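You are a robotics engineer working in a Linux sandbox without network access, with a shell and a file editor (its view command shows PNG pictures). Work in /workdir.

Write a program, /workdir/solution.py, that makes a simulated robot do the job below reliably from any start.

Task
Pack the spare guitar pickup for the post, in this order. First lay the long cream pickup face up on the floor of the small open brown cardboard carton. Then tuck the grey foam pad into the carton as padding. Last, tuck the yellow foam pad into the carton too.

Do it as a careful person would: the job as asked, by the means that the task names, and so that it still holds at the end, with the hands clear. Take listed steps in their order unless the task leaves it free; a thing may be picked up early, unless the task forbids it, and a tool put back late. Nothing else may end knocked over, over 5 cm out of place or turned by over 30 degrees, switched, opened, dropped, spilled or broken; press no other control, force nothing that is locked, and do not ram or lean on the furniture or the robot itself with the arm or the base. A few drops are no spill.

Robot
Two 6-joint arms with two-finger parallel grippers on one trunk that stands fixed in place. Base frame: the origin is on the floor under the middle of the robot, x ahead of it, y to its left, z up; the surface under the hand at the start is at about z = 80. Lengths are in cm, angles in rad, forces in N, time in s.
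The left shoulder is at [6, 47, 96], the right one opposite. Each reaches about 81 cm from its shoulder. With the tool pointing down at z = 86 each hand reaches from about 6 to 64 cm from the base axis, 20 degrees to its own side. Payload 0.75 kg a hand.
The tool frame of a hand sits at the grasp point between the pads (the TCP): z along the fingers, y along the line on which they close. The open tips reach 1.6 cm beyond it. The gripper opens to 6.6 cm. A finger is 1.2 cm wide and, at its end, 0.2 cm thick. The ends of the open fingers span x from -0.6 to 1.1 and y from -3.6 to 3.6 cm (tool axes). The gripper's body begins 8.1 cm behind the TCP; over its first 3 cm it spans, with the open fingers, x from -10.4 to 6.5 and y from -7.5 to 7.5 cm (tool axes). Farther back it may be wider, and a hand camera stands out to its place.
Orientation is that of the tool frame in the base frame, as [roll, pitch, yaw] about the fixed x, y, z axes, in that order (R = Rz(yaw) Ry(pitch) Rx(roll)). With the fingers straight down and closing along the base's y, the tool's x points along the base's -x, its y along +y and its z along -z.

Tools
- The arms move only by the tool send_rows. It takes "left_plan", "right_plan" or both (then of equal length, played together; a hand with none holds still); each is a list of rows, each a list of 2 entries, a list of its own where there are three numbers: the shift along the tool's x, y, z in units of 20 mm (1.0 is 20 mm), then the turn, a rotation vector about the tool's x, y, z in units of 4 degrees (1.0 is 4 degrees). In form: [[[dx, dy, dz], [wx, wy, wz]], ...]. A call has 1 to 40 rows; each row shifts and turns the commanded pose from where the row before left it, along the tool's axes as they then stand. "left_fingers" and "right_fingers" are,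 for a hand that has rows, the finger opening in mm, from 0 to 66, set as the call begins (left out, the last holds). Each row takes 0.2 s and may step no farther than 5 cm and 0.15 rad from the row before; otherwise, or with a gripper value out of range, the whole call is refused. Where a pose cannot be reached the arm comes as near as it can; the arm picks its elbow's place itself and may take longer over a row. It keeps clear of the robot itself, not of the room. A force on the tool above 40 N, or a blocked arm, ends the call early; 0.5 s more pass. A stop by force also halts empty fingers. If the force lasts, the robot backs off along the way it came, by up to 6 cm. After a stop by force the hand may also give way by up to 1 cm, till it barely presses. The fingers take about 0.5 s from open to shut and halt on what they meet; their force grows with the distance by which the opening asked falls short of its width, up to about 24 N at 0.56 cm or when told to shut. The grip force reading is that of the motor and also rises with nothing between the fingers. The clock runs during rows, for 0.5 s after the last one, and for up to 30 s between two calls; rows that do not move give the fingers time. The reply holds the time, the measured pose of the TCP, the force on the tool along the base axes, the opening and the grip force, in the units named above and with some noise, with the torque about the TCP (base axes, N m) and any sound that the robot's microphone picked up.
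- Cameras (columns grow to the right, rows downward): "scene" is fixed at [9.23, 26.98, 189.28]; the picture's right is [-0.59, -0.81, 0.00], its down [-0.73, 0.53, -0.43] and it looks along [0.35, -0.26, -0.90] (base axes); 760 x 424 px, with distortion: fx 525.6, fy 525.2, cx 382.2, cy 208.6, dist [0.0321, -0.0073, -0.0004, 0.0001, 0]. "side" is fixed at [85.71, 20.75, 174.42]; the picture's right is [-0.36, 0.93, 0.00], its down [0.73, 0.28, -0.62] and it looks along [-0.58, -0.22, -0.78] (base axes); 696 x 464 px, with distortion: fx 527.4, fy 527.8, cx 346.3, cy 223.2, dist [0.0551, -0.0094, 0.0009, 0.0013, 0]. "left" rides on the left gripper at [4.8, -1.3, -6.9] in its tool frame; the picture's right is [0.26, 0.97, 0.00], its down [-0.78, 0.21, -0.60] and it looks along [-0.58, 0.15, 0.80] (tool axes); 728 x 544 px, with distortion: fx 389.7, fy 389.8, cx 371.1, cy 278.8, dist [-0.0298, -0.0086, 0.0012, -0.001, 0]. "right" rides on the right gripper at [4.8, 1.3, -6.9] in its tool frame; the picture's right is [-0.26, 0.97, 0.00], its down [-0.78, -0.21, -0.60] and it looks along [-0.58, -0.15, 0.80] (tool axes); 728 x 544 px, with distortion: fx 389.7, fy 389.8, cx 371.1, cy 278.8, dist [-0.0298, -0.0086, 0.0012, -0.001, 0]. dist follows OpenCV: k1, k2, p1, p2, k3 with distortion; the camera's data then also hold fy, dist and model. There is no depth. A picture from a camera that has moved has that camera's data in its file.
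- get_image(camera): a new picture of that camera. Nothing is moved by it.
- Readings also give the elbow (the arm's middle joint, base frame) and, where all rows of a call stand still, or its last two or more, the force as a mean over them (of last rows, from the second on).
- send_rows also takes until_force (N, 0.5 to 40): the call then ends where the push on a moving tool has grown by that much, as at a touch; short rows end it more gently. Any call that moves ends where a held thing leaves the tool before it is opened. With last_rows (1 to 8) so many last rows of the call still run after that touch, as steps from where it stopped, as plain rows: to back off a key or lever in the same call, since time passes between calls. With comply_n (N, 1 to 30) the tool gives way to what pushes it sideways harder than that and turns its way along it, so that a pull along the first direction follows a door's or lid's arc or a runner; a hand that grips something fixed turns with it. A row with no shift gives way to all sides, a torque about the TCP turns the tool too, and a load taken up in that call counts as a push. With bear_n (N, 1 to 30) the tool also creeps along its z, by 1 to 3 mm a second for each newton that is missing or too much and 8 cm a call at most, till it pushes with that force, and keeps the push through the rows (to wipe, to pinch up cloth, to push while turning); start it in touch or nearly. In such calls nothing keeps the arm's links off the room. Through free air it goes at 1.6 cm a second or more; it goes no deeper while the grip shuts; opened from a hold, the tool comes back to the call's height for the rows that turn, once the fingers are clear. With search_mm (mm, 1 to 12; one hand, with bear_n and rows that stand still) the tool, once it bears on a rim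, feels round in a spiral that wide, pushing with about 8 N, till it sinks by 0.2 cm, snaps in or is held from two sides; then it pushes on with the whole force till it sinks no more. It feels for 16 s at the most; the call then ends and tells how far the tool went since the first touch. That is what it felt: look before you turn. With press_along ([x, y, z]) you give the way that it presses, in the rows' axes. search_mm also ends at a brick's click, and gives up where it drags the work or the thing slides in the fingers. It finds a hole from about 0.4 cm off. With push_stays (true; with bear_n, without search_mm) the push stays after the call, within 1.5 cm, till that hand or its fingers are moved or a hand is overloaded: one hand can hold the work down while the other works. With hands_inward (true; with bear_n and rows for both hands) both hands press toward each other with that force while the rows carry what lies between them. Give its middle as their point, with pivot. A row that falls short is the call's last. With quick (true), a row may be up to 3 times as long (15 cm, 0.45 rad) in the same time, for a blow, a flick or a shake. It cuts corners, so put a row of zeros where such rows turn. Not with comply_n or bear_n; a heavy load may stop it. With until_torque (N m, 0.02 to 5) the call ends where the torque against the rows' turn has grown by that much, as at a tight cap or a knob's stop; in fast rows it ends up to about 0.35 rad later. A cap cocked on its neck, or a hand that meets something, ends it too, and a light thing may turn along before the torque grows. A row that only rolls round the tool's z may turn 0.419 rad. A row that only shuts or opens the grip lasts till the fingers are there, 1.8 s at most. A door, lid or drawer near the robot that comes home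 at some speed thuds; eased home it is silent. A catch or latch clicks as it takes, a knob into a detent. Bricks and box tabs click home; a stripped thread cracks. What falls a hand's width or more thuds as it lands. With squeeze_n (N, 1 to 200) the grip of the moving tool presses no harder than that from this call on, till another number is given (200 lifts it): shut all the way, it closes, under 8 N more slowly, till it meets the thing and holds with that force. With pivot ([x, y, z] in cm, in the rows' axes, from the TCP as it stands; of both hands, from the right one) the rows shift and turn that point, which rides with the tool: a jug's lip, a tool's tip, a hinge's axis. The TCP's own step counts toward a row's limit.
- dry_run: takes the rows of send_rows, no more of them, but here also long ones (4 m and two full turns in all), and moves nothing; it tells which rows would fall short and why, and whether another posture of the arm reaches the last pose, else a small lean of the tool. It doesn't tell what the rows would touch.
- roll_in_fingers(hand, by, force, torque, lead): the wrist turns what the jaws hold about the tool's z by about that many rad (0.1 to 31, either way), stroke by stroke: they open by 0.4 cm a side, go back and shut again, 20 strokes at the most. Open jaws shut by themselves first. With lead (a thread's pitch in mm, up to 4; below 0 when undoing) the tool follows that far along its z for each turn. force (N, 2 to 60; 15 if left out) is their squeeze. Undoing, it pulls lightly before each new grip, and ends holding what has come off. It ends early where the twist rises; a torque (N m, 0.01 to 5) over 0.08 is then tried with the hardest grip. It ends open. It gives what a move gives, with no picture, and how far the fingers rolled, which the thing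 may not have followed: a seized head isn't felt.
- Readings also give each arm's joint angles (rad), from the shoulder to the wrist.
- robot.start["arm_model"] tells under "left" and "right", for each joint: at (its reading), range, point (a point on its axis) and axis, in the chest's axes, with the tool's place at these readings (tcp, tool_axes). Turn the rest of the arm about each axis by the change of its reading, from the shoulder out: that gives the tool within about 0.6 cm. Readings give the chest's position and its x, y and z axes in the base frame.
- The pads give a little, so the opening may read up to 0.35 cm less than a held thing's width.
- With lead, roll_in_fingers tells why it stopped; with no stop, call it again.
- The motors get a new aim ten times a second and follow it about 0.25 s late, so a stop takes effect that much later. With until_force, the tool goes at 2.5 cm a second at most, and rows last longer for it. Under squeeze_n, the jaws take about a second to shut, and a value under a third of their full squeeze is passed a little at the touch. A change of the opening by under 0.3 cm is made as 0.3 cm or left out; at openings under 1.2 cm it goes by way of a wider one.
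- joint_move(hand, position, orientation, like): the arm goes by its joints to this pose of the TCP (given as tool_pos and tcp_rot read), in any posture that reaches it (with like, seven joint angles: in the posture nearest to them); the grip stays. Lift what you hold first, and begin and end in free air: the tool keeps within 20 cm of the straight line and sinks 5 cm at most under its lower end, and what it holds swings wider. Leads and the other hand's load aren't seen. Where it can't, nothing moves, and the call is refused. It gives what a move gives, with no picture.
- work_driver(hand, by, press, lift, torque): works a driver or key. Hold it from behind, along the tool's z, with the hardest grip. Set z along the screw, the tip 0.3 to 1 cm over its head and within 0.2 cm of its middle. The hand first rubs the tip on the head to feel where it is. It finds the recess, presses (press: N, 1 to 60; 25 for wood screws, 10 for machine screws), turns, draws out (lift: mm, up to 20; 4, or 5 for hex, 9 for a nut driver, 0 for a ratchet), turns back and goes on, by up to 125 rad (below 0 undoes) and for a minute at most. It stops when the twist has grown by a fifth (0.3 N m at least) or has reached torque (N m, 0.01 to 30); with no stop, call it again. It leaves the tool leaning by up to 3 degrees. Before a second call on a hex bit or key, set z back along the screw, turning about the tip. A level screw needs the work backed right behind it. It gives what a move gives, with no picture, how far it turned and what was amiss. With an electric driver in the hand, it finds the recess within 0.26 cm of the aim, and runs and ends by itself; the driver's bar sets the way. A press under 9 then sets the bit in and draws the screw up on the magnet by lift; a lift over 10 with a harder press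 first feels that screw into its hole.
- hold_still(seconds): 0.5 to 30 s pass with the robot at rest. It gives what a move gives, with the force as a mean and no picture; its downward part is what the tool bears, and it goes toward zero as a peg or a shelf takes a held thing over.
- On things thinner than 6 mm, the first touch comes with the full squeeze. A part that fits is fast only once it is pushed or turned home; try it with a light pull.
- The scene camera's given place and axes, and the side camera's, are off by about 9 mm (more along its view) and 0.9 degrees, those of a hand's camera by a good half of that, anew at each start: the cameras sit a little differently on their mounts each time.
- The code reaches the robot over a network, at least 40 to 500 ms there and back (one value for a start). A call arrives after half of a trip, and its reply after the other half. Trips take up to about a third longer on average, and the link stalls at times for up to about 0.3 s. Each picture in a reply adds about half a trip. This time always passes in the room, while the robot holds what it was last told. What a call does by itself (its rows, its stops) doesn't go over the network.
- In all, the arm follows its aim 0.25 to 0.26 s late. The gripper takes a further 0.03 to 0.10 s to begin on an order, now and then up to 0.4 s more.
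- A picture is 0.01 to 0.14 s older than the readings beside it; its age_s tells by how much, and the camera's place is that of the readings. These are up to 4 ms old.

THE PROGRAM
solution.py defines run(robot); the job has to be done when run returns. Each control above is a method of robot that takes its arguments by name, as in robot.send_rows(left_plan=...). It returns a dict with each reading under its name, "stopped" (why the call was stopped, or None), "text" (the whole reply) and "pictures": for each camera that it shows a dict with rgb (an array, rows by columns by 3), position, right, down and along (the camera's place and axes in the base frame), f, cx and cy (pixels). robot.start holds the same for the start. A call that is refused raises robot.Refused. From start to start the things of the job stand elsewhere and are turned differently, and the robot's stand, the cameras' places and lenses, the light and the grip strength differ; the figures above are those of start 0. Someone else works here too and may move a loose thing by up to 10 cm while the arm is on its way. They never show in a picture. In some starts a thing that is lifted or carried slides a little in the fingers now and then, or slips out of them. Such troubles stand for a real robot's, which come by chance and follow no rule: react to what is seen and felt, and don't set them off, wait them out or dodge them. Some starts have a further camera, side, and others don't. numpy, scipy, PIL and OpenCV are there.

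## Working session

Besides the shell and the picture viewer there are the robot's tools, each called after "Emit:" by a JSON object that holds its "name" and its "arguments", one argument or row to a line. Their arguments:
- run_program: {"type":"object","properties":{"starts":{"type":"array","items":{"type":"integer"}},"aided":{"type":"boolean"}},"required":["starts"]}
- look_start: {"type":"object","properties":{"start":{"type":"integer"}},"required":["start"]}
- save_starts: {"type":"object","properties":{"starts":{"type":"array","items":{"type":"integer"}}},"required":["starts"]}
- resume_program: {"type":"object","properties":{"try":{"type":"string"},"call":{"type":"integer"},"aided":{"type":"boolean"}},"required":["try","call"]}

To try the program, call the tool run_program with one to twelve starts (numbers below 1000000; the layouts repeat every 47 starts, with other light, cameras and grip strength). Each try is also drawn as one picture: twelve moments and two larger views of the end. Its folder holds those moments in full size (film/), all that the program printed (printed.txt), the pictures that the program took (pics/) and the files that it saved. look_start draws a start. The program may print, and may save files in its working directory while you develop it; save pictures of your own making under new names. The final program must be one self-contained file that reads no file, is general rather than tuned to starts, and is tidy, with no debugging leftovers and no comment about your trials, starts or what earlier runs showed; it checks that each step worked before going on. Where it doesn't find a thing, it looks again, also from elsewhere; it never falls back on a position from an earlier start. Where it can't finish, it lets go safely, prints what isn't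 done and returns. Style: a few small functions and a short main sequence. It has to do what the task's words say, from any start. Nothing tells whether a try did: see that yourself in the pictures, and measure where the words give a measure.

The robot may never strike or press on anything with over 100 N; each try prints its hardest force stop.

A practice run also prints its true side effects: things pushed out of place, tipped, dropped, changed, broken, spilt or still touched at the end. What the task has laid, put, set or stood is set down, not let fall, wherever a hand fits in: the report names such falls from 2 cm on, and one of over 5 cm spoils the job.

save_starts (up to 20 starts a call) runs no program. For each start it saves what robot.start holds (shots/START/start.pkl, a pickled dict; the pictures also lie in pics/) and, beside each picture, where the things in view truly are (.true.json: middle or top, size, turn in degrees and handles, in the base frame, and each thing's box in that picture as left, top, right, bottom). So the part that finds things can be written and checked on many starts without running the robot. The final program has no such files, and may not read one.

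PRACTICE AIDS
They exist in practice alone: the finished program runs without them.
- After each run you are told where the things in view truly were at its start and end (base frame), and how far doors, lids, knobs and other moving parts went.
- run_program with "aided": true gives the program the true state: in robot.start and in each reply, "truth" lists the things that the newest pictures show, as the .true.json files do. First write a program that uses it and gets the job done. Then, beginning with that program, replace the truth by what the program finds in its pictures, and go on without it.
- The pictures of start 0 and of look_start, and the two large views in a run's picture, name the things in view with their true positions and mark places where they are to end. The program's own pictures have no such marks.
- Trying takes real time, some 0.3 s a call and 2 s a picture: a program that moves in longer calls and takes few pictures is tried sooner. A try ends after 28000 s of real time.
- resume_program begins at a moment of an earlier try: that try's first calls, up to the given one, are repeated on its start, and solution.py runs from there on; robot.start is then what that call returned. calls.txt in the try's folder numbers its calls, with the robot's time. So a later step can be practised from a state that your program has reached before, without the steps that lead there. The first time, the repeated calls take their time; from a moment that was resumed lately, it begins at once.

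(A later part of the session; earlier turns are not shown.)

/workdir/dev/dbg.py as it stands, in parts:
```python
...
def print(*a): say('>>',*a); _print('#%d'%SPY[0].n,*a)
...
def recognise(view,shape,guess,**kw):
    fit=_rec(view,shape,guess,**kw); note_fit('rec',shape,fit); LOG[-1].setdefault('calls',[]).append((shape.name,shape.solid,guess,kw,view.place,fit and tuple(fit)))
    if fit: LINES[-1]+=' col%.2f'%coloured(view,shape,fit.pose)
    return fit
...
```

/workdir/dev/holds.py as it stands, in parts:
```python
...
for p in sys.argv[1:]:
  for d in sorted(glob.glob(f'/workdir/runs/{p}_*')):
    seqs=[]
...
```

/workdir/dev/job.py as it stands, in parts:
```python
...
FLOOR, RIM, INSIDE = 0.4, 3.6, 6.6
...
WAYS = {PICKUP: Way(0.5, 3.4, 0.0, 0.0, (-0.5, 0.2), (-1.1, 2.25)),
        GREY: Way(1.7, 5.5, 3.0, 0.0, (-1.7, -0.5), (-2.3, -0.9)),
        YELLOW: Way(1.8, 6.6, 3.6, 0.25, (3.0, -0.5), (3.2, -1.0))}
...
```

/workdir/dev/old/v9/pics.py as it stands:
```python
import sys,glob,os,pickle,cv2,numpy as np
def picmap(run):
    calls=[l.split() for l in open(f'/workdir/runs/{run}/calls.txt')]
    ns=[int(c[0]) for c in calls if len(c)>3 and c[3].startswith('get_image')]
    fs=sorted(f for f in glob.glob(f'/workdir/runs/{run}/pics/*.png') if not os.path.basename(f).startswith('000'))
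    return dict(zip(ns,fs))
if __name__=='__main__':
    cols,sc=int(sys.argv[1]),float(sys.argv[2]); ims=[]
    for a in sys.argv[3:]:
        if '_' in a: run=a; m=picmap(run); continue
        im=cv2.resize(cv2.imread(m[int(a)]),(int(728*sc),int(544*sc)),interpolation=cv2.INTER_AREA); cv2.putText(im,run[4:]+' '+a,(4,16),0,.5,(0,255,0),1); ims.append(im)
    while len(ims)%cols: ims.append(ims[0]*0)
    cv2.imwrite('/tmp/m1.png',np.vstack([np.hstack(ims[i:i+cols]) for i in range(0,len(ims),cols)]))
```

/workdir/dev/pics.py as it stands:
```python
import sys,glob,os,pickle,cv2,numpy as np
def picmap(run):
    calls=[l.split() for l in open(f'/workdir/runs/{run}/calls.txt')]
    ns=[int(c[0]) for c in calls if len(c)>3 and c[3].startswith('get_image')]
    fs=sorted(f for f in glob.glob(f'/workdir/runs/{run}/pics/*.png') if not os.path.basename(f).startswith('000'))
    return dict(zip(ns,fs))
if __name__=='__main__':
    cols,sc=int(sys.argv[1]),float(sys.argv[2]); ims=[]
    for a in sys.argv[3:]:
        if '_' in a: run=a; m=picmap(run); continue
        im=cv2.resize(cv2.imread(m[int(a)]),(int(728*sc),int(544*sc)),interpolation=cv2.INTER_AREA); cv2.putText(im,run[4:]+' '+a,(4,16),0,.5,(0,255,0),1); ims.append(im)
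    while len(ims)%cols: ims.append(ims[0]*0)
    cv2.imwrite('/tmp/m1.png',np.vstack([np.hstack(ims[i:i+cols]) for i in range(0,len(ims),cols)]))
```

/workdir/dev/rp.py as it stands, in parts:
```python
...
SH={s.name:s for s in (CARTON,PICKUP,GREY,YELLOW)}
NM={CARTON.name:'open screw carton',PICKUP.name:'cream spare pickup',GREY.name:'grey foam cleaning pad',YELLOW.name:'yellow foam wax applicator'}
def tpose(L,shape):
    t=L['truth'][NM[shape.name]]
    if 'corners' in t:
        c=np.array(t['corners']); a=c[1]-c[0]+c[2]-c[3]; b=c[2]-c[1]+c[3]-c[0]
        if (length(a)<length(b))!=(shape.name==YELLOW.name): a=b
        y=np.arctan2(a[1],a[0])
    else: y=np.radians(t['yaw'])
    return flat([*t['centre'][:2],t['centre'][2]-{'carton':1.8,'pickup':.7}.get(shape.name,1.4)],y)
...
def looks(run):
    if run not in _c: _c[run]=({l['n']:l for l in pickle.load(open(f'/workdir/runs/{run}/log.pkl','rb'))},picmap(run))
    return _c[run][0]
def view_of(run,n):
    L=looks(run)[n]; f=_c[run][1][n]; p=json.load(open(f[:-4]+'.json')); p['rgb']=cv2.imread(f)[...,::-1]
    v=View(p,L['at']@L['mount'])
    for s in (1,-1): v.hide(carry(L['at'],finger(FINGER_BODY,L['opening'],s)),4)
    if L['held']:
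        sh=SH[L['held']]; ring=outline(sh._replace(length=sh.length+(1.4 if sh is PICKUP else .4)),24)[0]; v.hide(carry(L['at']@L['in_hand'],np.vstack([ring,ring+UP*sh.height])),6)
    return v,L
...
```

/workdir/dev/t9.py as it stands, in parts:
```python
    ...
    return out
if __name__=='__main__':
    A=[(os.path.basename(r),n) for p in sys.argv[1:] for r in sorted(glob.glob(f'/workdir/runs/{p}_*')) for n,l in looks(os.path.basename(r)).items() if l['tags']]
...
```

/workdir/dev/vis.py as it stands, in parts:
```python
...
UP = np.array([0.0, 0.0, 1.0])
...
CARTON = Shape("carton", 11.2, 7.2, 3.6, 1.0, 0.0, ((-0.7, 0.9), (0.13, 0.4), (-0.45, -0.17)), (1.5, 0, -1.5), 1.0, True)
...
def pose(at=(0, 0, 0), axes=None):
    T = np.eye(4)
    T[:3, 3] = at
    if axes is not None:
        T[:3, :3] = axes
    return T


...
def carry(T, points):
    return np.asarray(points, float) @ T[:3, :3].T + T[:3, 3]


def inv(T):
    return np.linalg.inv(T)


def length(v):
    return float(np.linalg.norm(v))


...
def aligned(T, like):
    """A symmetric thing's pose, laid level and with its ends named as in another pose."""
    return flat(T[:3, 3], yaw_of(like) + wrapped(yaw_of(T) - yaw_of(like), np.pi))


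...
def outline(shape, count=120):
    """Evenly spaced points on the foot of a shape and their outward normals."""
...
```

```bash
cd /workdir/dev; grep -l "left the tool" ../runs/*/log.txt | head -40; for f in $(grep -l "left the tool" ../runs/0[01][0-9]_*/log.txt | tail -9); do echo "## $f"; grep "left the tool" -B3 -A2 $f | grep -v "fit \|>>" | cut -c1-200 | head -7; done
```

```text
../runs/008_start16/log.txt
../runs/010_start4/log.txt
../runs/011_start1/log.txt
../runs/011_start6/log.txt
## ../runs/008_start16/log.txt
right_tcp_rot: [-3.11, 0.35, -2.831]
right_ft_force: [3.1, 4.
#26 t45    r to [50.3  -7.21 88.28] err [-7.66 -7.81 -0.97] rot 88.2 tilt 34 F [3. 5. 1.] o 0.0 25.5
#26 t45 == recover
#27 t46    r to [ 42.64 -15.02  88.  ] err [-0.   -0.17  0.25] rot 0.3 tilt 19 F [-1. -2. -9.] o 0.0 26.0
## ../runs/010_start4/log.txt
right_tcp_rot: [3.135, 0.04, -2.69]
right_ft_force: [0.7, -0.
#112 t145    l to [30.44 -2.23 87.3 ] err [ 0.08  0.16 -0.95] rot 0.7 tilt 0 F [  6. -12.   4.] o 3.61 2.3
#112 t145 == recover
#113 t147    l to [30.52 -2.07 88.  ] err [ 0.08 -0.03  0.33] rot 0.5 tilt 1 F [ 13. -25.   0.] o 3.61 1.8
## ../runs/011_start1/log.txt
left_elbow: [-6.31, 44.79, 123.87]
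right_tool_pos: [34.76, -29.18, 83.13]
right_tcp_rot: [-3.133, -0
#103 t172 == recover
#104 t175    r to [ 34.88 -29.5   88.  ] err [-0.06  0.18  0.32] rot 0.6 tilt 0 F [  1.  -1. -10.] o 3.46 2.4
## ../runs/011_start6/log.txt
right_tcp_rot: [3.129, -0.014, -1.506]
right_ft_force: [3.2, 4
#20 t39    r to [ 40.38 -10.    86.  ] err [-0.09 -0.1  -0.58] rot 1.0 tilt 0 F [3. 4. 2.] o 0.0 25.5
#20 t39 == recover
#21 t40    r to [ 40.29 -10.1   88.  ] err [-0.15 -0.16 -0.46] rot 0.8 tilt 1 F [-0.  0. -8.] o 0.0 25.7
```

```bash
cd /workdir/dev; sed -n 1,60p ../runs/011_start6/log.txt | cut -c1-250; grep -n "left the tool" -B22 ../runs/008_start16/log.txt | cut -c1-200 | head -40; cat ../runs/011_start6/calls.txt | sed -n 15,24p | cut -c1-200
```

```text
#0 t0 == search 
#1 t3    l to [ 24.02  50.   100.  ] err [-0.1   0.15  0.08] rot 1.1 tilt 0 F [11.  0.  4.] o 6.59 0.0
#2 t7    r to [ 24. -50. 100.] err [-0.08  0.19  0.05] rot 1.2 tilt 0 F [10.  0.  6.] o 6.59 0.0
#5 t7    where {'carton': array([52.25, 13.5 ]), 'pickup': array([41.5, -9.5]), 'grey pad': array([48.75, 30.  ]), 'yellow pad': array([ 49., -11.])}
#5 t7 == survey pickup
#6 t16    l to [50.48 11.73 91.  ] err [0.   0.06 0.31] rot 0.9 tilt 2 F [-22.  18.  -5.] o 6.59 0.1
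#7 t16    fit rec carton [51.57 13.67 80.05] yaw 40 tilt 2.7 e1.00 s1.00 seen1.00 col0.96
#7 t16 == fetch pickup
#8 t21    l to [ 24.02  50.   100.  ] err [-0.02  0.02  0.28] rot 1.4 tilt 0 F [10. -0.  2.] o 6.59 0.0
#10 t26    r to [ 41.5 -12.   91. ] err [ 0.16 -0.36  0.22] rot 0.7 tilt 0 F [-15. -15.  -4.] o 6.59 0.0
#11 t26    fit rec pickup [40.43 -9.9  80.1 ] yaw 94 tilt 0.8 e1.00 s1.00 seen1.00 col0.76
#11 t26 == pick_up right pickup 
#12 t29    r to [40.43 -9.9  87.1 ] err [-0.03  0.2   0.4 ] rot 0.4 tilt 0 F [-1. -1.  4.] o 6.59 0.1
#13 t29    fit rec pickup [40.43 -9.94 80.15] yaw 94 tilt 0.3 e1.00 s1.00 seen1.00 col0.76
#14 t31    r to [40.43 -9.94 84.45] err [0.04 0.09 0.15] rot 0.5 tilt 0 F [3. 4. 6.] o 3.4 0.1
#15 t31    fit rec pickup [40.41 -9.93 80.14] yaw 94 tilt 0.5 e1.00 s1.00 seen1.00 col0.78
#16 t33    r to [40.41 -9.93 80.64] err [ 0.05 -0.07 -0.05] rot 0.3 tilt 0 F [3. 3. 6.] o 3.4 0.1
#17 t33    fit rec pickup [40.41 -9.98 80.12] yaw 94 tilt 0.8 e1.00 s1.00 seen1.00 col0.98
#19 t35    hold pickup [ 0.02 -0.    0.04] [ 0. -1. -0.] e1.00 s1.00 col0.89 in_hand [0.31 0.   2.07] true [ 0.34 -0.02  1.33] 0
#20 t39 TEXT clock: 38.7
left_tool_pos: [24.01, 49.95, 101.82]
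left_tcp_rot: [3.117, -0.007, 2.688]
left_ft_force: [4.3, 0.3, 4.1]
left_ft_torque: [0.0, 0.43, 0.04]
left_opening: 6.59
left_gripper_force: 0.1
left_joint angles: [-0.136, -0.592, 0.0, 2.243, -0.024, 1.484, -0.588]
left_elbow: [-5.7, 45.39, 124.19]
right_tool_pos: [40.29, -9.74, 87.01]
right_tcp_rot: [3.129, -0.014, -1.506]
right_ft_force: [3.2, 4
#20 t39    r to [ 40.38 -10.    86.  ] err [-0.09 -0.1  -0.58] rot 1.0 tilt 0 F [3. 4. 2.] o 0.0 25.5
#20 t39 >> Trying again: the right arm stopped: stopped in row 8 (right hand): the held thing left the tool; the commanded pose is now the measured one
#20 t39 == recover
#21 t40    r to [ 40.29 -10.1   88.  ] err [-0.15 -0.16 -0.46] rot 0.8 tilt 1 F [-0.  0. -8.] o 0.0 25.7
#21 t40 == survey pickup
#22 t44    r to [ 24. -50. 100.] err [ 0.22 -0.11  0.49] rot 2.3 tilt 0 F [10.  0.  1.] o 6.59 0.2
#23 t49    l to [49.4  11.64 90.98] err [0.09 0.05 0.33] rot 0.7 tilt 0 F [-22.  18.  -6.] o 6.59 0.1
#24 t49    fit rec carton [51.35 13.2  79.96] yaw 40 tilt 1.1 e1.00 s1.00 seen1.00 col0.95
#24 t49 == fetch pickup
#25 t54    l to [ 24.02  50.   100.  ] err [0.16 0.16 0.29] rot 1.1 tilt 0 F [ 9. -0.  2.] o 6.59 0.2
#27 t58    r to [ 40.45 -12.23  91.  ] err [0.09 0.07 0.19] rot 0.6 tilt 0 F [-14. -14.  -4.] o 6.59 0.0
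#28 t58    fit rec pickup None
#28 t58 >> Trying again: the pickup is not where it was
#28 t58 == recover
#29 t60    r to [ 40.55 -12.16  91.19] err [0.02 0.05 0.03] rot 0.0 tilt 1 F [-12. -14.  -2.] o 6.59 0.0
#29 t60 == survey pickup
#30 t64    r to [ 24. -50. 100.] err [-0.27  0.03  0.05] rot 1.8 tilt 0 F [10.  0.  3.] o 6.59 0.2
#31 t68    l to [49.38 11.4  90.93] err [ 0.02 -0.17  0.34] rot 0.7 tilt 2 F [-22.  20.  -5.] o 6.59 0.0
#32 t68    fit rec carton [51.4  13.05 79.97] yaw 40 tilt 0.2 e1.00 s1.00 seen1.00 col0.95
#32 t68 == fetch pickup
#32 t68 == search 
#33 t74    l to [ 24.02  50.   100.  ] err [-0.02  0.06  0.02] rot 1.2 tilt 0 F [ 9. -1.  2.] o 6.59 0.1
#36 t74    where {'carton': array([51.42, 13.02]), 'grey pad': array([48.75, 30.  ]), 'yellow pad': array([ 49., -11.]), 'pickup': array([49., 30.])}
#37 t79    l to [46.59 30.65 91.  ] err [-0.03  0.03  0.25] rot 0.7 tilt 0 F [-13.   7.  -3.] o 6.59 0.0
#38 t79    fit rec pickup None
#38 t79 >> Trying again: the pickup is not where it was
#38 t79 == recover
#39 t81    l to [46.56 30.67 91.25] err [ 0.02 -0.04  0.02] rot 0.2 tilt 1 F [-12.   6.  -2.] o 6.59 0.2
#39 t81 == survey pickup
19-#17 t35    fit rec pickup [ 39.87 -17.78  80.02] yaw -14 tilt 2.0 e1.00 s1.00 seen1.00 col0.98
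20-#18 t37    r to [ 38.23 -17.37  84.32] err [-0.02  0.01 -0.02] rot 0.3 tilt 24 F [0. 3. 6.] o 3.4 0.1
21-#19 t37    fit rec pickup [ 39.91 -17.81  80.09] yaw -14 tilt 2.3 e1.00 s0.99 seen1.00 col0.95
22-#20 t39    r to [ 39.91 -17.81  80.59] err [ 0.13 -0.02  0.02] rot 0.2 tilt 24 F [-10. -10.   5.] o 3.4 0.0
23-#21 t39    fit rec pickup [ 40.17 -17.97  80.  ] yaw -14 tilt 1.1 e1.00 s1.00 seen0.97 col0.65
24-#23 t40    hold pickup [-0.3   0.14  0.22] [ 3.  3. -2.] e1.00 s0.93 col0.60 in_hand [0.45 0.   2.22] true [ 0.01 -0.12  1.59] 0
25-#24 t42    r to [ 40.14 -17.81  86.  ] err [-0.19 -0.14 -0.71] rot 1.1 tilt 24 F [ -1.  -2. -11.] o 1.68 33.0
26-#25 t42    hold pickup [-0.32  0.14  0.1 ] [ 3.  4. -2.] e0.95 s0.86 col0.61 in_hand [0.45 0.   2.22] true [ 0.1  -0.18  1.8 ] 2
27-#25 t42 == put_in pickup 
28-#26 t45 TEXT clock: 44.9
29-left_tool_pos: [23.89, 49.96, 101.55]
30-left_tcp_rot: [-3.137, 0.012, 2.693]
31-left_ft_force: [0.7, -0.3, 1.0]
32-left_ft_torque: [-0.02, -0.01, 0.02]
33-left_opening: 6.6
34-left_gripper_force: 0.0
35-left_joint angles: [-0.176, -0.595, 0.0, 2.255, 0.01, 1.477, -0.627]
36-left_elbow: [-5.69, 44.9, 124.2]
37-right_tool_pos: [42.44, -15.06, 88.93]
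38-right_tcp_rot: [-3.11, 0.35, -2.831]
39-right_ft_force: [3.1, 4.
40-#26 t45    r to [50.3  -7.21 88.28] err [-7.66 -7.81 -0.97] rot 88.2 tilt 34 F [3. 5. 1.] o 0.0 25.5
41:#26 t45 >> Trying again: the right arm stopped: stopped in row 6 (right hand): the held thing left the tool; the commanded pose is now the measured one
15 31.1 s get_image
16 33.2 s send_rows
17 33.5 s get_image
18 35.3 s send_rows
19 35.7 s get_image
20 38.7 s send_rows
21 40.5 s send_rows
22 44.5 s send_rows
23 48.8 s send_rows
24 49.1 s get_image
```

```bash
cd /workdir/dev; cat > t10.py <<'E'
from rp import *
L=looks('011_start16')[124]
for k,t in L['truth'].items(): print(t)
E
python3 t10.py | cut -c1-700; python3 pics.py 3 0.6 011_start16 96 101 110 114 117 124
```

```text
{'name': 'cream spare pickup', 'centre': [52.6, -4.8, 81.1], 'size': [8.4, 2.1, 1.5], 'yaw': 112.0, 'tilt': 0, 'foot_top_z': [80.4, 81.9]}
{'name': 'screw box', 'top': [54.3, -3.0, 80.4], 'size': [10.6, 6.6], 'yaw': 111.0}
{'name': 'grey foam cleaning pad', 'centre': [55.9, -4.5, 81.8], 'corners': [[58.5, -6.6, 82.2], [56.6, -1.3, 81.4], [53.3, -2.5, 82.2], [55.1, -7.8, 82.2]], 'top_z': 83.2}
{'name': 'open screw carton', 'centre': [54.3, -3.0, 81.8], 'size': [11.2, 7.2, 3.6], 'yaw': 111.0, 'tilt': 0, 'foot_top_z': [80.0, 83.6]}
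{'name': 'yellow foam wax applicator', 'centre': [53.9, 0.3, 82.5], 'corners': [[56.7, -0.7, 82.9], [55.6, 2.6, 82.7], [51.0, 1.3, 82.2], [52.3, -1.9, 82.2]], 'top_z': 84.8}
{'name': 'nine volt battery', 'centre': [36.5, -4.3, 80.8], 'size': [4.8, 2.6, 1.7], 'yaw': -90.0, 'tilt': 0, 'foot_top_z': [80.0, 81.7]}
{'name': 'third tuning peg', 'centre': [64.8, 26.7, 83.3], 'moves': 'turns', 'axis': [-1.0, 0.0, 0.0], 'pivot': [66.0, 26.7, 83.3], 'now': 0.0, 'shut_open': [0.0, 360.0]}
{'name': 'red test probe', 'centre': [69.5, 5.0, 80.6], 'size': [1.4, 1.4, 11.0], 'yaw': -90.0, 'tilt': 91, 'foot_top_z': [79.8, 81.5]}
{'name': 'third string post', 'centre': [67.9, 26.7, 85.7], 'moves': 'turns', 'axis': [0.0, 0.0, 1.0], 'pivot': [67.9, 26.7, 85.1], 'now': 0.0, 'shut_open': [0.0, 360.0]}
{'name': 'black test probe', 'centre': [69.5, 13.0, 80.6], 'size': [1.4, 1.4, 11.0], 'yaw': -90.0, 'tilt': 91, 'foot_top_z': [79.8, 81.5]}
{'name': 'second tuning peg', 'centre': [64.8, 30.1, 83.3], 'moves': 'turns', 'axis': [-1.0, 0.0, 0.0], 'pivot': [66.0, 30.1, 83.3], 'now': 0.0, 'shut_open': [0.0, 360.0]}
{'name': 'second string post', 'centre': [67.9, 30.1, 85.7], 'moves': 'turns', 'axis': [0.0, 0.0, 1.0], 'pivot': [67.9, 30.1, 85.1], 'now': 0.0, 'shut_open': [0.0, 360.0]}
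{'name': 'first tuning peg', 'centre': [64.8, 33.5, 83.3], 'moves': 'turns', 'axis': [-1.0, 0.0, 0.0], 'pivot': [66.0, 33.5, 83.3], 'now': 0.0, 'shut_open': [0.0, 360.0]}
{'name': 'rubber stamp', 'centre': [60.0, -51.0, 83.9], 'size': [6.2, 3.2, 7.8], 'yaw': -90.0, 'tilt': 0, 'foot_top_z': [80.0, 87.8], 'handles': [[60.0, -51.0, 86.1]]}
{'name': 'ink pad lid', 'centre': [58.5, -61.5, 81.4], 'handles': [[54.5, -61.5, 81.4]], 'moves': 'turns', 'axis': [0.0, 1.0, 0.0], 'pivot': [62.2, -61.5, 80.9], 'now': -0.0, 'shut_open': [0.0, 115.0]}
{'name': 'black ink pad', 'centre': [58.7, -61.5, 80.6], 'size': [10.8, 7.4, 1.2], 'yaw': -90.0, 'tilt': 0, 'foot_top_z': [80.0, 81.2]}
{'name': 'white index card', 'centre': [63.0, -19.0, 80.0], 'size': [12.7, 7.6, 0.0], 'yaw': -90.0, 'tilt': 0, 'foot_top_z': [80.0, 80.0]}
{'name': 'maple finish sample', 'centre': [67.0, -33.0, 80.6], 'size': [12.0, 16.0, 1.2], 'yaw': -86.0, 'tilt': 0, 'foot_top_z': [80.0, 81.2]}
{'name': 'red test lead', 'centre': [84.1, 2.3, 81.2], 'corners': [[88.6, 0.9, 80.8], [89.2, 6.9, 84.6], [75.1, 5.0, 80.5], [75.1, 5.0, 80.5]], 'top_z': 84.6}
{'name': 'control plate tone knob', 'centre': [85.5, -19.0, 81.1], 'moves': 'turns', 'axis': [0.0, 0.0, -1.0], 'pivot': [85.5, -19.0, 80.0], 'now': 0.0, 'shut_open': [0.0, 300.0]}
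{'name': 'control plate volume knob', 'centre': [86.0, -24.5, 81.1], 'moves': 'turns', 'axis': [0.0, 0.0, -1.0], 'pivot': [86.0, -24.5, 80.0], 'now': 0.0, 'shut_open': [0.0, 300.0]}
{'name': 'dull control plate', 'centre': [86.0, -25.0, 80.1], 'size': [16.0, 3.2, 0.2], 'yaw': -85.0, 'tilt': 0, 'foot_top_z': [80.0, 80.2]}
{'name': 'sixth string post', 'centre': [72.1, 26.7, 85.7], 'moves': 'turns', 'axis': [0.0, 0.0, 1.0], 'pivot': [72.1, 26.7, 85.1], 'now': -0.0, 'shut_open': [0.0, 360.0]}
{'name': 'black test lead', 'centre': [84.1, 15.7, 81.2], 'corners': [[88.6, 17.1, 80.8], [75.1, 13.0, 80.5], [75.1, 13.0, 80.5], [89.2, 11.0, 84.6]], 'top_z': 84.6}
{'name': 'red banana plug', 'centre': [89.2, 7.5, 84.2], 'size': [0.9, 0.9, 1.8], 'yaw': -90.0, 'tilt': 0, 'foot_top_z': [83.3, 85.1]}
{'name': 'open wax tin', 'centre': [76.0, -50.0, 81.0], 'size': [8.0, 8.0, 2.0], 'yaw': -105.0, 'tilt': 0, 'foot_top_z': [80.0, 82.0]}
{'name': 'sixth tuning peg', 'centre': [75.2, 26.7, 83.3], 'moves': 'turns', 'axis': [1.0, 0.0, 0.0], 'pivot': [74.0, 26.7, 83.3], 'now': -0.0, 'shut_open': [0.0, 360.0]}
```

View /tmp/m1.png

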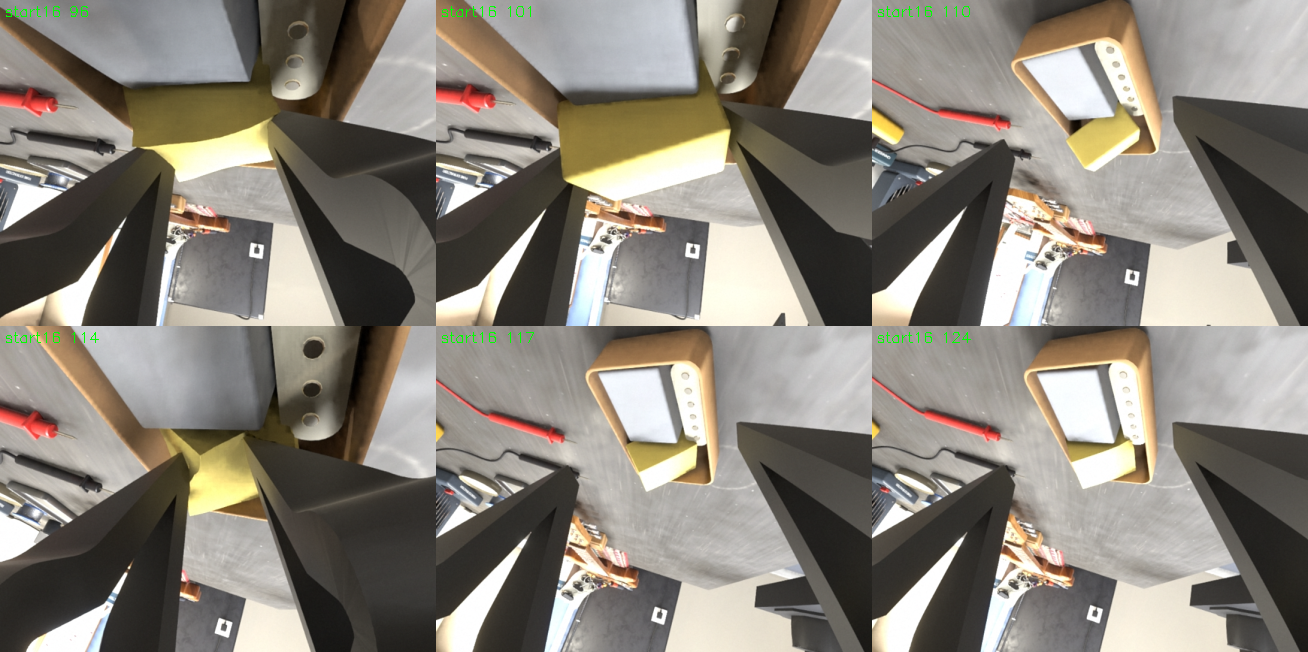

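```bash
cd /workdir/dev; cat > t10.py <<'E'
from rp import *
from multiprocessing import Pool
def one(a):
    run,n=a; v,L=view_of(run,n); out=[]; tags=L['tags']; C=None
    for i,(tag,name,old) in enumerate(tags):
        if tag=='rec' and name=='carton':
            f=recognise(v,CARTON,L['where']['carton'],need=.55,lean=.015,tint=0)
            f2=recognise(v,CARTON,L['where']['carton'],need=.55)
            if f: C=aligned(f.pose,L['where']['carton'])
        if tag!='lying' or name=='pickup' or C is None or NM[name] not in L['truth']: continue
        sh=SH[name]; Ct=aligned(tpose(L,CARTON),C); T=inv(Ct)@aligned(tpose(L,sh),Ct)
        if length(T[:2,3])>6: continue
        s=WAYS[sh].slot; g=C@pose([s[0],s[1]*L['jside'],.4]); o=''
        for kw in (dict(radius=2.5,lean=.1,lift=.8),dict(radius=2.5,lean=.2,lift=.8,shift=.7)):
            f=recognise(v,sh._replace(solid=False),g,need=.4,**kw)
            if f is None: o+=' | None'+' '*50; continue
            X=inv(C)@f.pose; top=carry(X,outline(sh)[0]+UP*sh.height); eye=carry(inv(C),v.place[:3,3]); p=eye+(top-eye)*((eye[2]-RIM)/(eye[2]-top[:,2]))[:,None]
            o+=' | (%4.1f %4.1f %4.1f) r%3.0f p%3.0f top%.1f out%5.2f e%.1f s%.1f'%(*(X[:3,3]*[1,L['jside'],1]),np.degrees(X[2,1])*L['jside'],np.degrees(X[2,0]),top[:,2].max(),(abs(p[:,:2])-[5.3,3.3]).max(),f.ends,f.sides)
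        out.append((name[:4],L['truth'][NM[name]]['top_z'],'%-10s %3d'%(run.replace('start',''),n),'(%4.1f %4.1f %4.1f)'%(*(T[:3,3]*[1,L['jside'],1]),),o))
    return out
if __name__=='__main__':
    A=[(os.path.basename(r),n) for p in sys.argv[1:] for r in sorted(glob.glob(f'/workdir/runs/{p}_*')) for n,l in looks(os.path.basename(r)).items() if any(t[0]=='lying' for t in l['tags'])]
    R=[o for r in Pool(os.cpu_count()).map(one,A) for o in r]
    for o in sorted(R): print(*o)
E
time python3 t10.py 010 011
```

```text
grey 83.2 010_0       81 (-2.3 -1.2  0.4)  | (-2.2 -1.2  0.2) r  0 p  1 top3.1 out-0.01 e1.0 s1.0 | (-2.2 -1.2  0.2) r  1 p  1 top3.1 out-0.01 e1.0 s1.0
grey 83.2 010_11      78 (-2.2 -0.7  0.4)  | (-2.0 -0.6  0.1) r  3 p  2 top3.1 out-0.08 e1.0 s1.0 | (-2.0 -0.6  0.1) r  3 p  2 top3.1 out-0.09 e1.0 s1.0
grey 83.2 010_16      83 (-2.1 -1.1  0.4)  | (-2.3 -0.9  0.5) r -1 p -0 top3.3 out 0.16 e1.0 s1.0 | (-2.3 -0.9  0.5) r -1 p -0 top3.3 out 0.16 e1.0 s1.0
grey 83.2 010_2       70 (-2.3 -0.9  0.4)  | (-2.3 -0.9  0.3) r -0 p -1 top3.2 out-0.02 e1.0 s1.0 | (-2.3 -0.9  0.3) r -0 p -2 top3.2 out-0.02 e1.0 s1.0
grey 83.2 010_4       70 (-2.2 -1.0  0.4)  | (-2.3 -0.9  0.3) r  0 p -0 top3.2 out 0.07 e1.0 s1.0 | (-2.3 -0.9  0.3) r  0 p -0 top3.2 out 0.07 e1.0 s1.0
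grey 83.2 010_6       88 (-2.3 -1.1  0.4)  | (-2.3 -1.1  0.3) r -0 p -1 top3.1 out 0.01 e1.0 s1.0 | (-2.3 -1.1  0.3) r -0 p -1 top3.1 out 0.01 e1.0 s1.0
grey 83.2 011_1       92 (-2.2 -1.1  0.4)  | (-2.2 -1.0  0.3) r -0 p -0 top3.1 out 0.02 e1.0 s1.0 | (-2.3 -1.0  0.3) r -0 p -0 top3.1 out 0.02 e1.0 s1.0
grey 83.2 011_16      72 (-2.0 -0.9  0.4)  | (-2.1 -0.7  0.4) r -0 p  0 top3.2 out 0.21 e1.0 s1.0 | (-2.1 -0.7  0.4) r -0 p  0 top3.2 out 0.21 e1.0 s1.0
grey 83.2 011_3       90 (-2.3 -0.8  0.4)  | (-2.2 -0.8  0.2) r  0 p -1 top3.0 out-0.07 e1.0 s1.0 | (-2.2 -0.8  0.2) r  1 p -1 top3.0 out-0.07 e1.0 s1.0
grey 83.2 011_4       74 (-2.1 -0.8  0.4)  | (-2.1 -0.8  0.3) r  1 p  0 top3.1 out-0.03 e1.0 s1.0 | (-2.1 -0.8  0.3) r  1 p  0 top3.1 out-0.03 e1.0 s1.0
grey 83.2 011_5       88 (-2.2 -0.8  0.4)  | (-2.3 -0.8  0.3) r  0 p -1 top3.2 out-0.05 e1.0 s1.0 | (-2.3 -0.8  0.3) r  0 p -1 top3.2 out-0.05 e1.0 s1.0
yell 83.2 010_4      183 ( 3.3 -0.8  0.4)  | ( 3.3 -0.7  0.3) r  2 p  1 top3.3 out-0.10 e1.0 s1.0 | ( 3.3 -0.7  0.3) r  2 p  1 top3.3 out-0.11 e1.0 s1.0
yell 83.2 010_6      161 ( 3.3 -0.8  0.4)  | ( 3.2 -0.8  0.5) r  2 p -0 top3.4 out 0.10 e1.0 s1.0 | ( 3.2 -0.8  0.5) r  2 p -0 top3.3 out 0.10 e1.0 s1.0
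yell 83.2 011_4      130 ( 3.3 -0.8  0.4)  | ( 3.4 -0.7  0.3) r  3 p  1 top3.2 out-0.12 e1.0 s1.0 | ( 3.3 -0.7  0.3) r  3 p  1 top3.2 out-0.11 e1.0 s1.0
yell 83.3 011_1      146 ( 3.1 -0.8  0.4)  | ( 3.3 -0.8  0.3) r  2 p  4 top3.3 out-0.08 e1.0 s1.0 | ( 3.3 -0.8  0.3) r  2 p  4 top3.3 out-0.08 e1.0 s1.0
yell 83.3 011_3      126 ( 3.2 -0.9  0.5)  | ( 2.9 -0.9  1.2) r  1 p  5 top4.3 out 0.28 e0.9 s0.9 | ( 2.9 -0.9  1.2) r  2 p  6 top4.3 out 0.28 e0.9 s0.9
yell 83.4 010_0      115 ( 2.9 -0.9  0.5)  | ( 3.1 -0.8  0.5) r  0 p  6 top3.5 out-0.02 e1.0 s1.0 | ( 3.1 -0.8  0.5) r  0 p  6 top3.5 out-0.02 e1.0 s1.0
yell 83.4 010_2      104 ( 3.3 -0.7  0.5)  | ( 3.6 -0.8  0.4) r -1 p 10 top3.6 out-0.04 e0.9 s1.0 | ( 3.6 -0.8  0.4) r -1 p 11 top3.6 out-0.04 e0.9 s1.0
yell 83.4 011_3      147 ( 3.3 -0.9  0.5)  | ( 2.6 -0.9  1.4) r  0 p -3 top4.3 out 0.28 e1.0 s1.0 | ( 2.6 -0.9  1.4) r  0 p -3 top4.3 out 0.28 e1.0 s1.0
yell 83.5 010_11     121 ( 3.2 -0.9  0.5)  | ( 3.5 -0.8  0.4) r  1 p  8 top3.5 out-0.02 e1.0 s1.0 | ( 3.5 -0.8  0.4) r  1 p  9 top3.5 out-0.02 e1.0 s1.0
yell 83.5 010_4      176 ( 3.3 -0.7  0.5)  | ( 3.2 -0.6  0.6) r  4 p  2 top3.6 out-0.06 e1.0 s1.0 | ( 3.2 -0.6  0.6) r  5 p  2 top3.7 out-0.07 e1.0 s1.0
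yell 83.5 011_3      133 ( 3.2 -0.9  0.5)  | ( 2.6 -0.9  1.3) r  1 p -1 top4.2 out 0.28 e1.0 s0.9 | ( 2.6 -0.9  1.3) r  1 p -1 top4.2 out 0.28 e1.0 s0.9
yell 83.5 011_3      140 ( 3.2 -0.8  0.6)  | ( 2.6 -0.9  1.4) r  2 p  2 top4.4 out 0.32 e1.0 s1.0 | ( 2.6 -0.9  1.4) r  2 p  2 top4.4 out 0.32 e1.0 s1.0
yell 83.5 011_5      137 ( 3.1 -0.9  0.5)  | ( 2.9 -0.7  0.9) r  2 p  5 top3.9 out 0.07 e1.0 s0.9 | ( 3.3 -0.8  0.5) r -0 p  7 top3.6 out-0.07 e1.0 s1.0
yell 83.6 011_5      144 ( 3.1 -0.9  0.5)  | ( 2.2 -0.6  1.4) r  3 p  1 top4.4 out 0.30 e0.9 s0.9 | ( 2.4 -0.6  1.3) r  3 p  2 top4.3 out 0.23 e0.9 s0.9
yell 83.6 011_5      158 ( 3.0 -1.0  0.6)  | ( 2.3 -0.7  1.4) r  3 p  3 top4.4 out 0.30 e0.9 s0.9 | ( 2.4 -0.7  1.3) r  3 p  3 top4.3 out 0.30 e0.9 s0.9
yell 83.7 011_5      151 ( 3.0 -0.9  0.6)  | ( 2.2 -0.7  1.4) r  2 p  2 top4.4 out 0.32 e0.9 s0.9 | ( 2.5 -0.9  1.2) r -1 p  3 top4.1 out 0.28 e0.9 s0.9
yell 84.3 011_16     138 ( 3.3 -0.8  0.9)  | ( 3.0 -1.1  1.2) r-19 p  4 top4.8 out 1.47 e0.9 s1.0 | ( 3.0 -1.1  1.2) r-20 p  4 top4.8 out 1.49 e0.9 s1.0
yell 84.4 011_3      119 ( 3.2 -0.8  1.2)  | ( 3.0 -1.0  1.3) r -9 p -6 top4.7 out 0.59 e1.0 s1.0 | ( 3.0 -1.0  1.3) r -9 p -6 top4.6 out 0.60 e0.9 s1.0
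yell 84.5 010_4      169 ( 3.2 -0.7  1.1)  | ( 2.0  0.2  2.5) r 14 p -9 top6.1 out 0.83 e0.9 s0.8 | ( 2.0  0.2  2.4) r 14 p -9 top6.0 out 0.82 e0.9 s0.8
yell 84.5 011_16     131 ( 3.2 -0.9  1.0)  | ( 2.9 -1.1  1.4) r-20 p  1 top4.9 out 1.64 e1.0 s1.0 | ( 3.0 -1.2  1.4) r-22 p  3 top5.0 out 1.74 e0.9 s1.0
yell 84.6 010_0      108 ( 2.8 -0.7  1.5)  | ( 3.0 -1.1  1.6) r-13 p 12 top5.3 out 0.24 e0.9 s0.9 | ( 3.0 -1.2  1.6) r-13 p 13 top5.3 out 0.24 e0.9 s0.9
yell 84.6 010_11     114 ( 3.2 -0.9  1.5)  | ( 3.1 -1.0  1.4) r-10 p  0 top4.6 out 0.70 e1.0 s1.0 | ( 3.1 -1.0  1.5) r-10 p  0 top4.7 out 0.71 e1.0 s1.0
yell 84.6 010_6      147 ( 3.0 -0.6  1.1)  | ( 2.3 -0.8  2.4) r  1 p  4 top5.3 out 0.30 e0.7 s0.9 | ( 2.3 -0.7  2.4) r  2 p  4 top5.4 out 0.30 e0.7 s0.9
yell 84.6 010_6      154 ( 3.1 -0.7  1.3)  | ( 3.2 -0.3  1.3) r 12 p 10 top4.9 out 0.53 e0.7 s0.9 | ( 3.2 -0.3  1.4) r 12 p 10 top5.0 out 0.56 e0.7 s0.9
yell 84.7 010_4      162 ( 3.0 -0.3  1.1)  | ( 2.1  0.4  2.1) r 12 p-10 top5.7 out 0.71 e0.8 s0.6 | ( 2.7 -0.3  1.7) r -6 p  7 top4.9 out 0.32 e0.6 s0.8
yell 84.8 010_2       97 ( 3.3 -0.7  1.6)  | ( 2.4 -1.4  2.9) r-18 p 13 top6.7 out 0.86 e0.9 s0.9 | ( 2.5 -1.4  2.9) r-18 p 14 top6.7 out 0.88 e0.9 s0.9
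yell 84.8 010_4      155 ( 2.9 -0.2  1.2)  | ( 1.8 -0.1  1.7) r -2 p -3 top4.7 out-0.48 e0.6 s0.9 | ( 1.2  1.0  3.3) r 20 p -4 top7.0 out 0.92 e0.6 s0.8
yell 84.8 010_6      140 ( 3.0 -0.2  1.2)  | ( 2.3 -0.3  1.6) r  2 p  1 top4.5 out-0.26 e0.5 s0.8 | ( 2.6 -0.5  1.6) r -3 p  6 top4.8 out-0.07 e0.5 s0.8
yell 84.8 011_1      139 ( 3.2 -0.7  1.6)  | ( 3.2 -1.0  1.9) r-12 p 12 top5.4 out 0.63 e0.9 s0.9 | ( 3.1 -1.1  2.0) r-13 p 11 top5.6 out 0.66 e0.9 s0.9
yell 84.8 011_16     124 ( 3.2 -0.8  1.1)  | ( 1.8  0.2  2.0) r -4 p  7 top5.2 out 0.55 e0.7 s0.8 | ( 2.2 -0.0  1.9) r -7 p  9 top5.2 out 0.99 e0.7 s0.9
yell 85.0 011_4      123 ( 3.2 -0.8  1.6)  | ( 3.1 -0.3  1.6) r  4 p 13 top4.9 out 0.24 e0.6 s0.9 | ( 3.3 -1.2  1.9) r-18 p 17 top5.8 out 0.90 e0.9 s0.8
yell 85.4 011_16     117 ( 3.2 -0.8  1.4)  | ( 3.4 -1.5  0.1) r -3 p  1 top3.0 out 0.15 e0.6 s0.5 | ( 3.2 -1.7  1.5) r-35 p-12 top5.6 out 2.61 e0.8 s0.8
yell 85.5 011_5      130 ( 3.2 -0.7  1.8)  | ( 2.7 -1.2  2.1) r-22 p-12 top6.0 out 1.90 e1.0 s1.0 | ( 2.7 -1.2  2.1) r-22 p-12 top6.0 out 1.90 e1.0 s1.0
yell 86.4 011_16     110 ( 3.1 -0.5  2.2)  | None                                                   | ( 1.8 -1.0  2.1) r-25 p  5 top5.8 out 2.78 e0.5 s0.9
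real	0m14.809s
user	0m25.181s
sys	0m2.007s
```

```bash
cd /workdir/dev; ls ../runs/012*/pics | grep png | tr '\n' ' '; cat ../runs/012*/printed.txt | cut -c1-170; python3 - <<'E'
import cv2,numpy as np,glob
d=glob.glob('/workdir/runs/012*/pics')[0]
ims=[cv2.resize(cv2.imread(f'{d}/{n}_right.png'),None,fx=.8,fy=.8,interpolation=cv2.INTER_AREA) for n in ('040','066','070','093','096','119')]
cv2.imwrite('/tmp/m1.png',np.vstack([np.hstack(ims[:3]),np.hstack(ims[3:])]))
E
```

```text
040_right.png 041_scene.png 043_right.png 047_right.png 050_right.png 053_right.png 055_right.png 056_scene.png 058_right.png 060_right.png 063_right.png 066_right.png 068_scene.png 070_right.png 074_right.png 077_right.png 080_right.png 082_right.png 083_scene.png 085_right.png 087_right.png 090_right.png 093_right.png 094_scene.png 096_right.png 100_right.png 103_right.png 105_right.png 108_right.png 109_scene.png 111_right.png 113_right.png 115_right.png 119_right.png 120_scene.png []
31 start tip [ 40.57 -12.11  91.22] o 6.59 F [-12.6, -13.0, -2.5] [34.9, -10.2, 80.7] -91.0 tilt 180 [80.0, 81.5]
33 above tip [ 34.84 -10.23  87.01] o 3.19 F [12.8, 14.1, -2.5] [34.9, -10.2, 80.7] -91.0 tilt 180 [80.0, 81.5]
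36 down tip [35.08 -9.93 81.44] o 3.19 F [1.0, 4.3, 6.2] [34.9, -10.2, 80.7] -91.0 tilt 180 [80.0, 81.5]
39 grip tip [ 35.2  -10.04  81.23] o 1.43 F [-3.6, -3.8, 10.0] [35.5, -10.2, 80.7] -91.0 tilt 180 [80.0, 81.5]
41 lift tip [ 34.94 -10.31  82.93] o 1.32 F [-0.5, -1.8, -9.5] [35.3, -10.5, 80.7] -91.0 tilt 180 [80.0, 81.5]
44 rolled tip [ 34.89 -10.17  82.95] o 1.32 F [-16.5, -13.0, 1.8] [35.3, -10.5, 80.7] -91.0 tilt 180 [80.0, 81.5]
46 low tip [ 35.02 -10.08  82.05] o 1.22 F [11.2, 9.0, 11.2] [35.3, -10.5, 80.7] -91.0 tilt 180 [80.0, 81.5]
48 open tip [34.81 -9.82 82.68] o 3.11 F [12.2, 12.2, 4.5] [35.8, -10.3, 80.7] -91.0 tilt 180 [80.0, 81.5]
50 back tip [ 37.17 -10.42  84.03] o 3.21 F [-25.3, -19.1, 1.0] [36.0, -10.3, 80.7] -91.0 tilt 180 [80.0, 81.5]
54 end tip [ 34.63 -12.93  90.97] o 6.59 F [12.4, 13.4, -0.5] [36.0, -10.3, 80.7] -91.0 tilt 180 [80.0, 81.5]
56 above tip [ 36.03 -10.33  87.09] o 3.19 F [-10.4, -12.9, -0.6] [36.0, -10.3, 80.7] -91.0 tilt 180 [80.0, 81.5]
59 down tip [ 35.95 -10.44  80.66] o 3.19 F [2.3, 1.6, 8.2] [36.0, -10.3, 80.7] -91.0 tilt 180 [80.0, 81.5]
62 grip tip [ 36.21 -10.09  80.84] o 1.99 F [-7.1, -10.0, 5.3] [36.2, -10.0, 80.8] -91.0 tilt 173 [80.0, 81.7]
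64 lift tip [ 36.2 -10.1  83.3] o 1.99 F [-1.7, -2.3, -8.8] [36.2, -10.0, 83.3] -91.0 tilt 173 [82.4, 84.2]
67 rolled tip [ 35.88 -10.34  82.59] o 1.99 F [-22.1, -18.8, 0.6] [35.8, -10.3, 82.7] -90.0 tilt 124 [81.4, 84.0]
69 low tip [ 35.87 -10.34  81.26] o 1.99 F [-20.8, -17.2, 3.5] [35.8, -10.3, 81.4] -91.0 tilt 124 [80.1, 82.7]
71 open tip [ 36.02 -10.23  81.86] o 3.19 F [9.4, 8.8, -6.2] [36.0, -10.3, 81.0] -91.0 tilt 97 [79.8, 82.1]
73 back tip [ 38.29 -10.34  84.33] o 3.19 F [-25.5, -19.0, 1.5] [36.0, -10.3, 81.0] -91.0 tilt 97 [79.8, 82.1]
77 end tip [ 36.03 -12.64  91.37] o 6.59 F [12.1, 14.9, -2.1] [36.0, -10.3, 81.0] -91.0 tilt 97 [79.8, 82.1]
79 above tip [ 36.07 -10.32  87.21] o 3.19 F [-8.8, -13.2, 1.4] [36.0, -10.3, 81.0] -91.0 tilt 97 [79.8, 82.1]
82 down tip [ 36.01 -10.25  80.06] o 3.19 F [0.2, 1.1, 5.1] [36.0, -10.3, 81.0] -91.0 tilt 97 [79.8, 82.1]
85 grip tip [ 35.88 -10.62  80.09] o 1.47 F [10.1, 13.5, -0.6] [35.9, -10.6, 81.1] -91.0 tilt 89 [80.0, 82.2]
87 lift tip [ 36.12 -10.25  83.01] o 1.47 F [-1.2, -2.0, -10.1] [36.2, -10.3, 84.0] -91.0 tilt 89 [82.9, 85.1]
90 rolled tip [ 36.   -10.25  83.02] o 1.47 F [-25.6, -19.6, 2.8] [36.8, -10.3, 83.7] -91.0 tilt 39 [82.4, 84.9]
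92 low tip [ 36.09 -10.19  81.8 ] o 1.47 F [-23.0, -17.9, 7.0] [36.8, -10.3, 82.4] -91.0 tilt 39 [81.1, 83.7]
94 open tip [ 36.12 -10.15  81.93] o 3.15 F [-3.5, -1.4, -4.2] [35.4, -10.2, 81.0] -88.0 tilt 97 [79.8, 82.1]
96 back tip [ 37.94 -11.5   84.07] o 3.15 F [-22.5, -15.4, 2.1] [35.4, -10.2, 81.0] -88.0 tilt 97 [79.8, 82.1]
100 end tip [ 34.31 -12.95  91.55] o 6.55 F [10.3, 14.1, -0.7] [35.4, -10.2, 81.0] -88.0 tilt 97 [79.8, 82.1]
```

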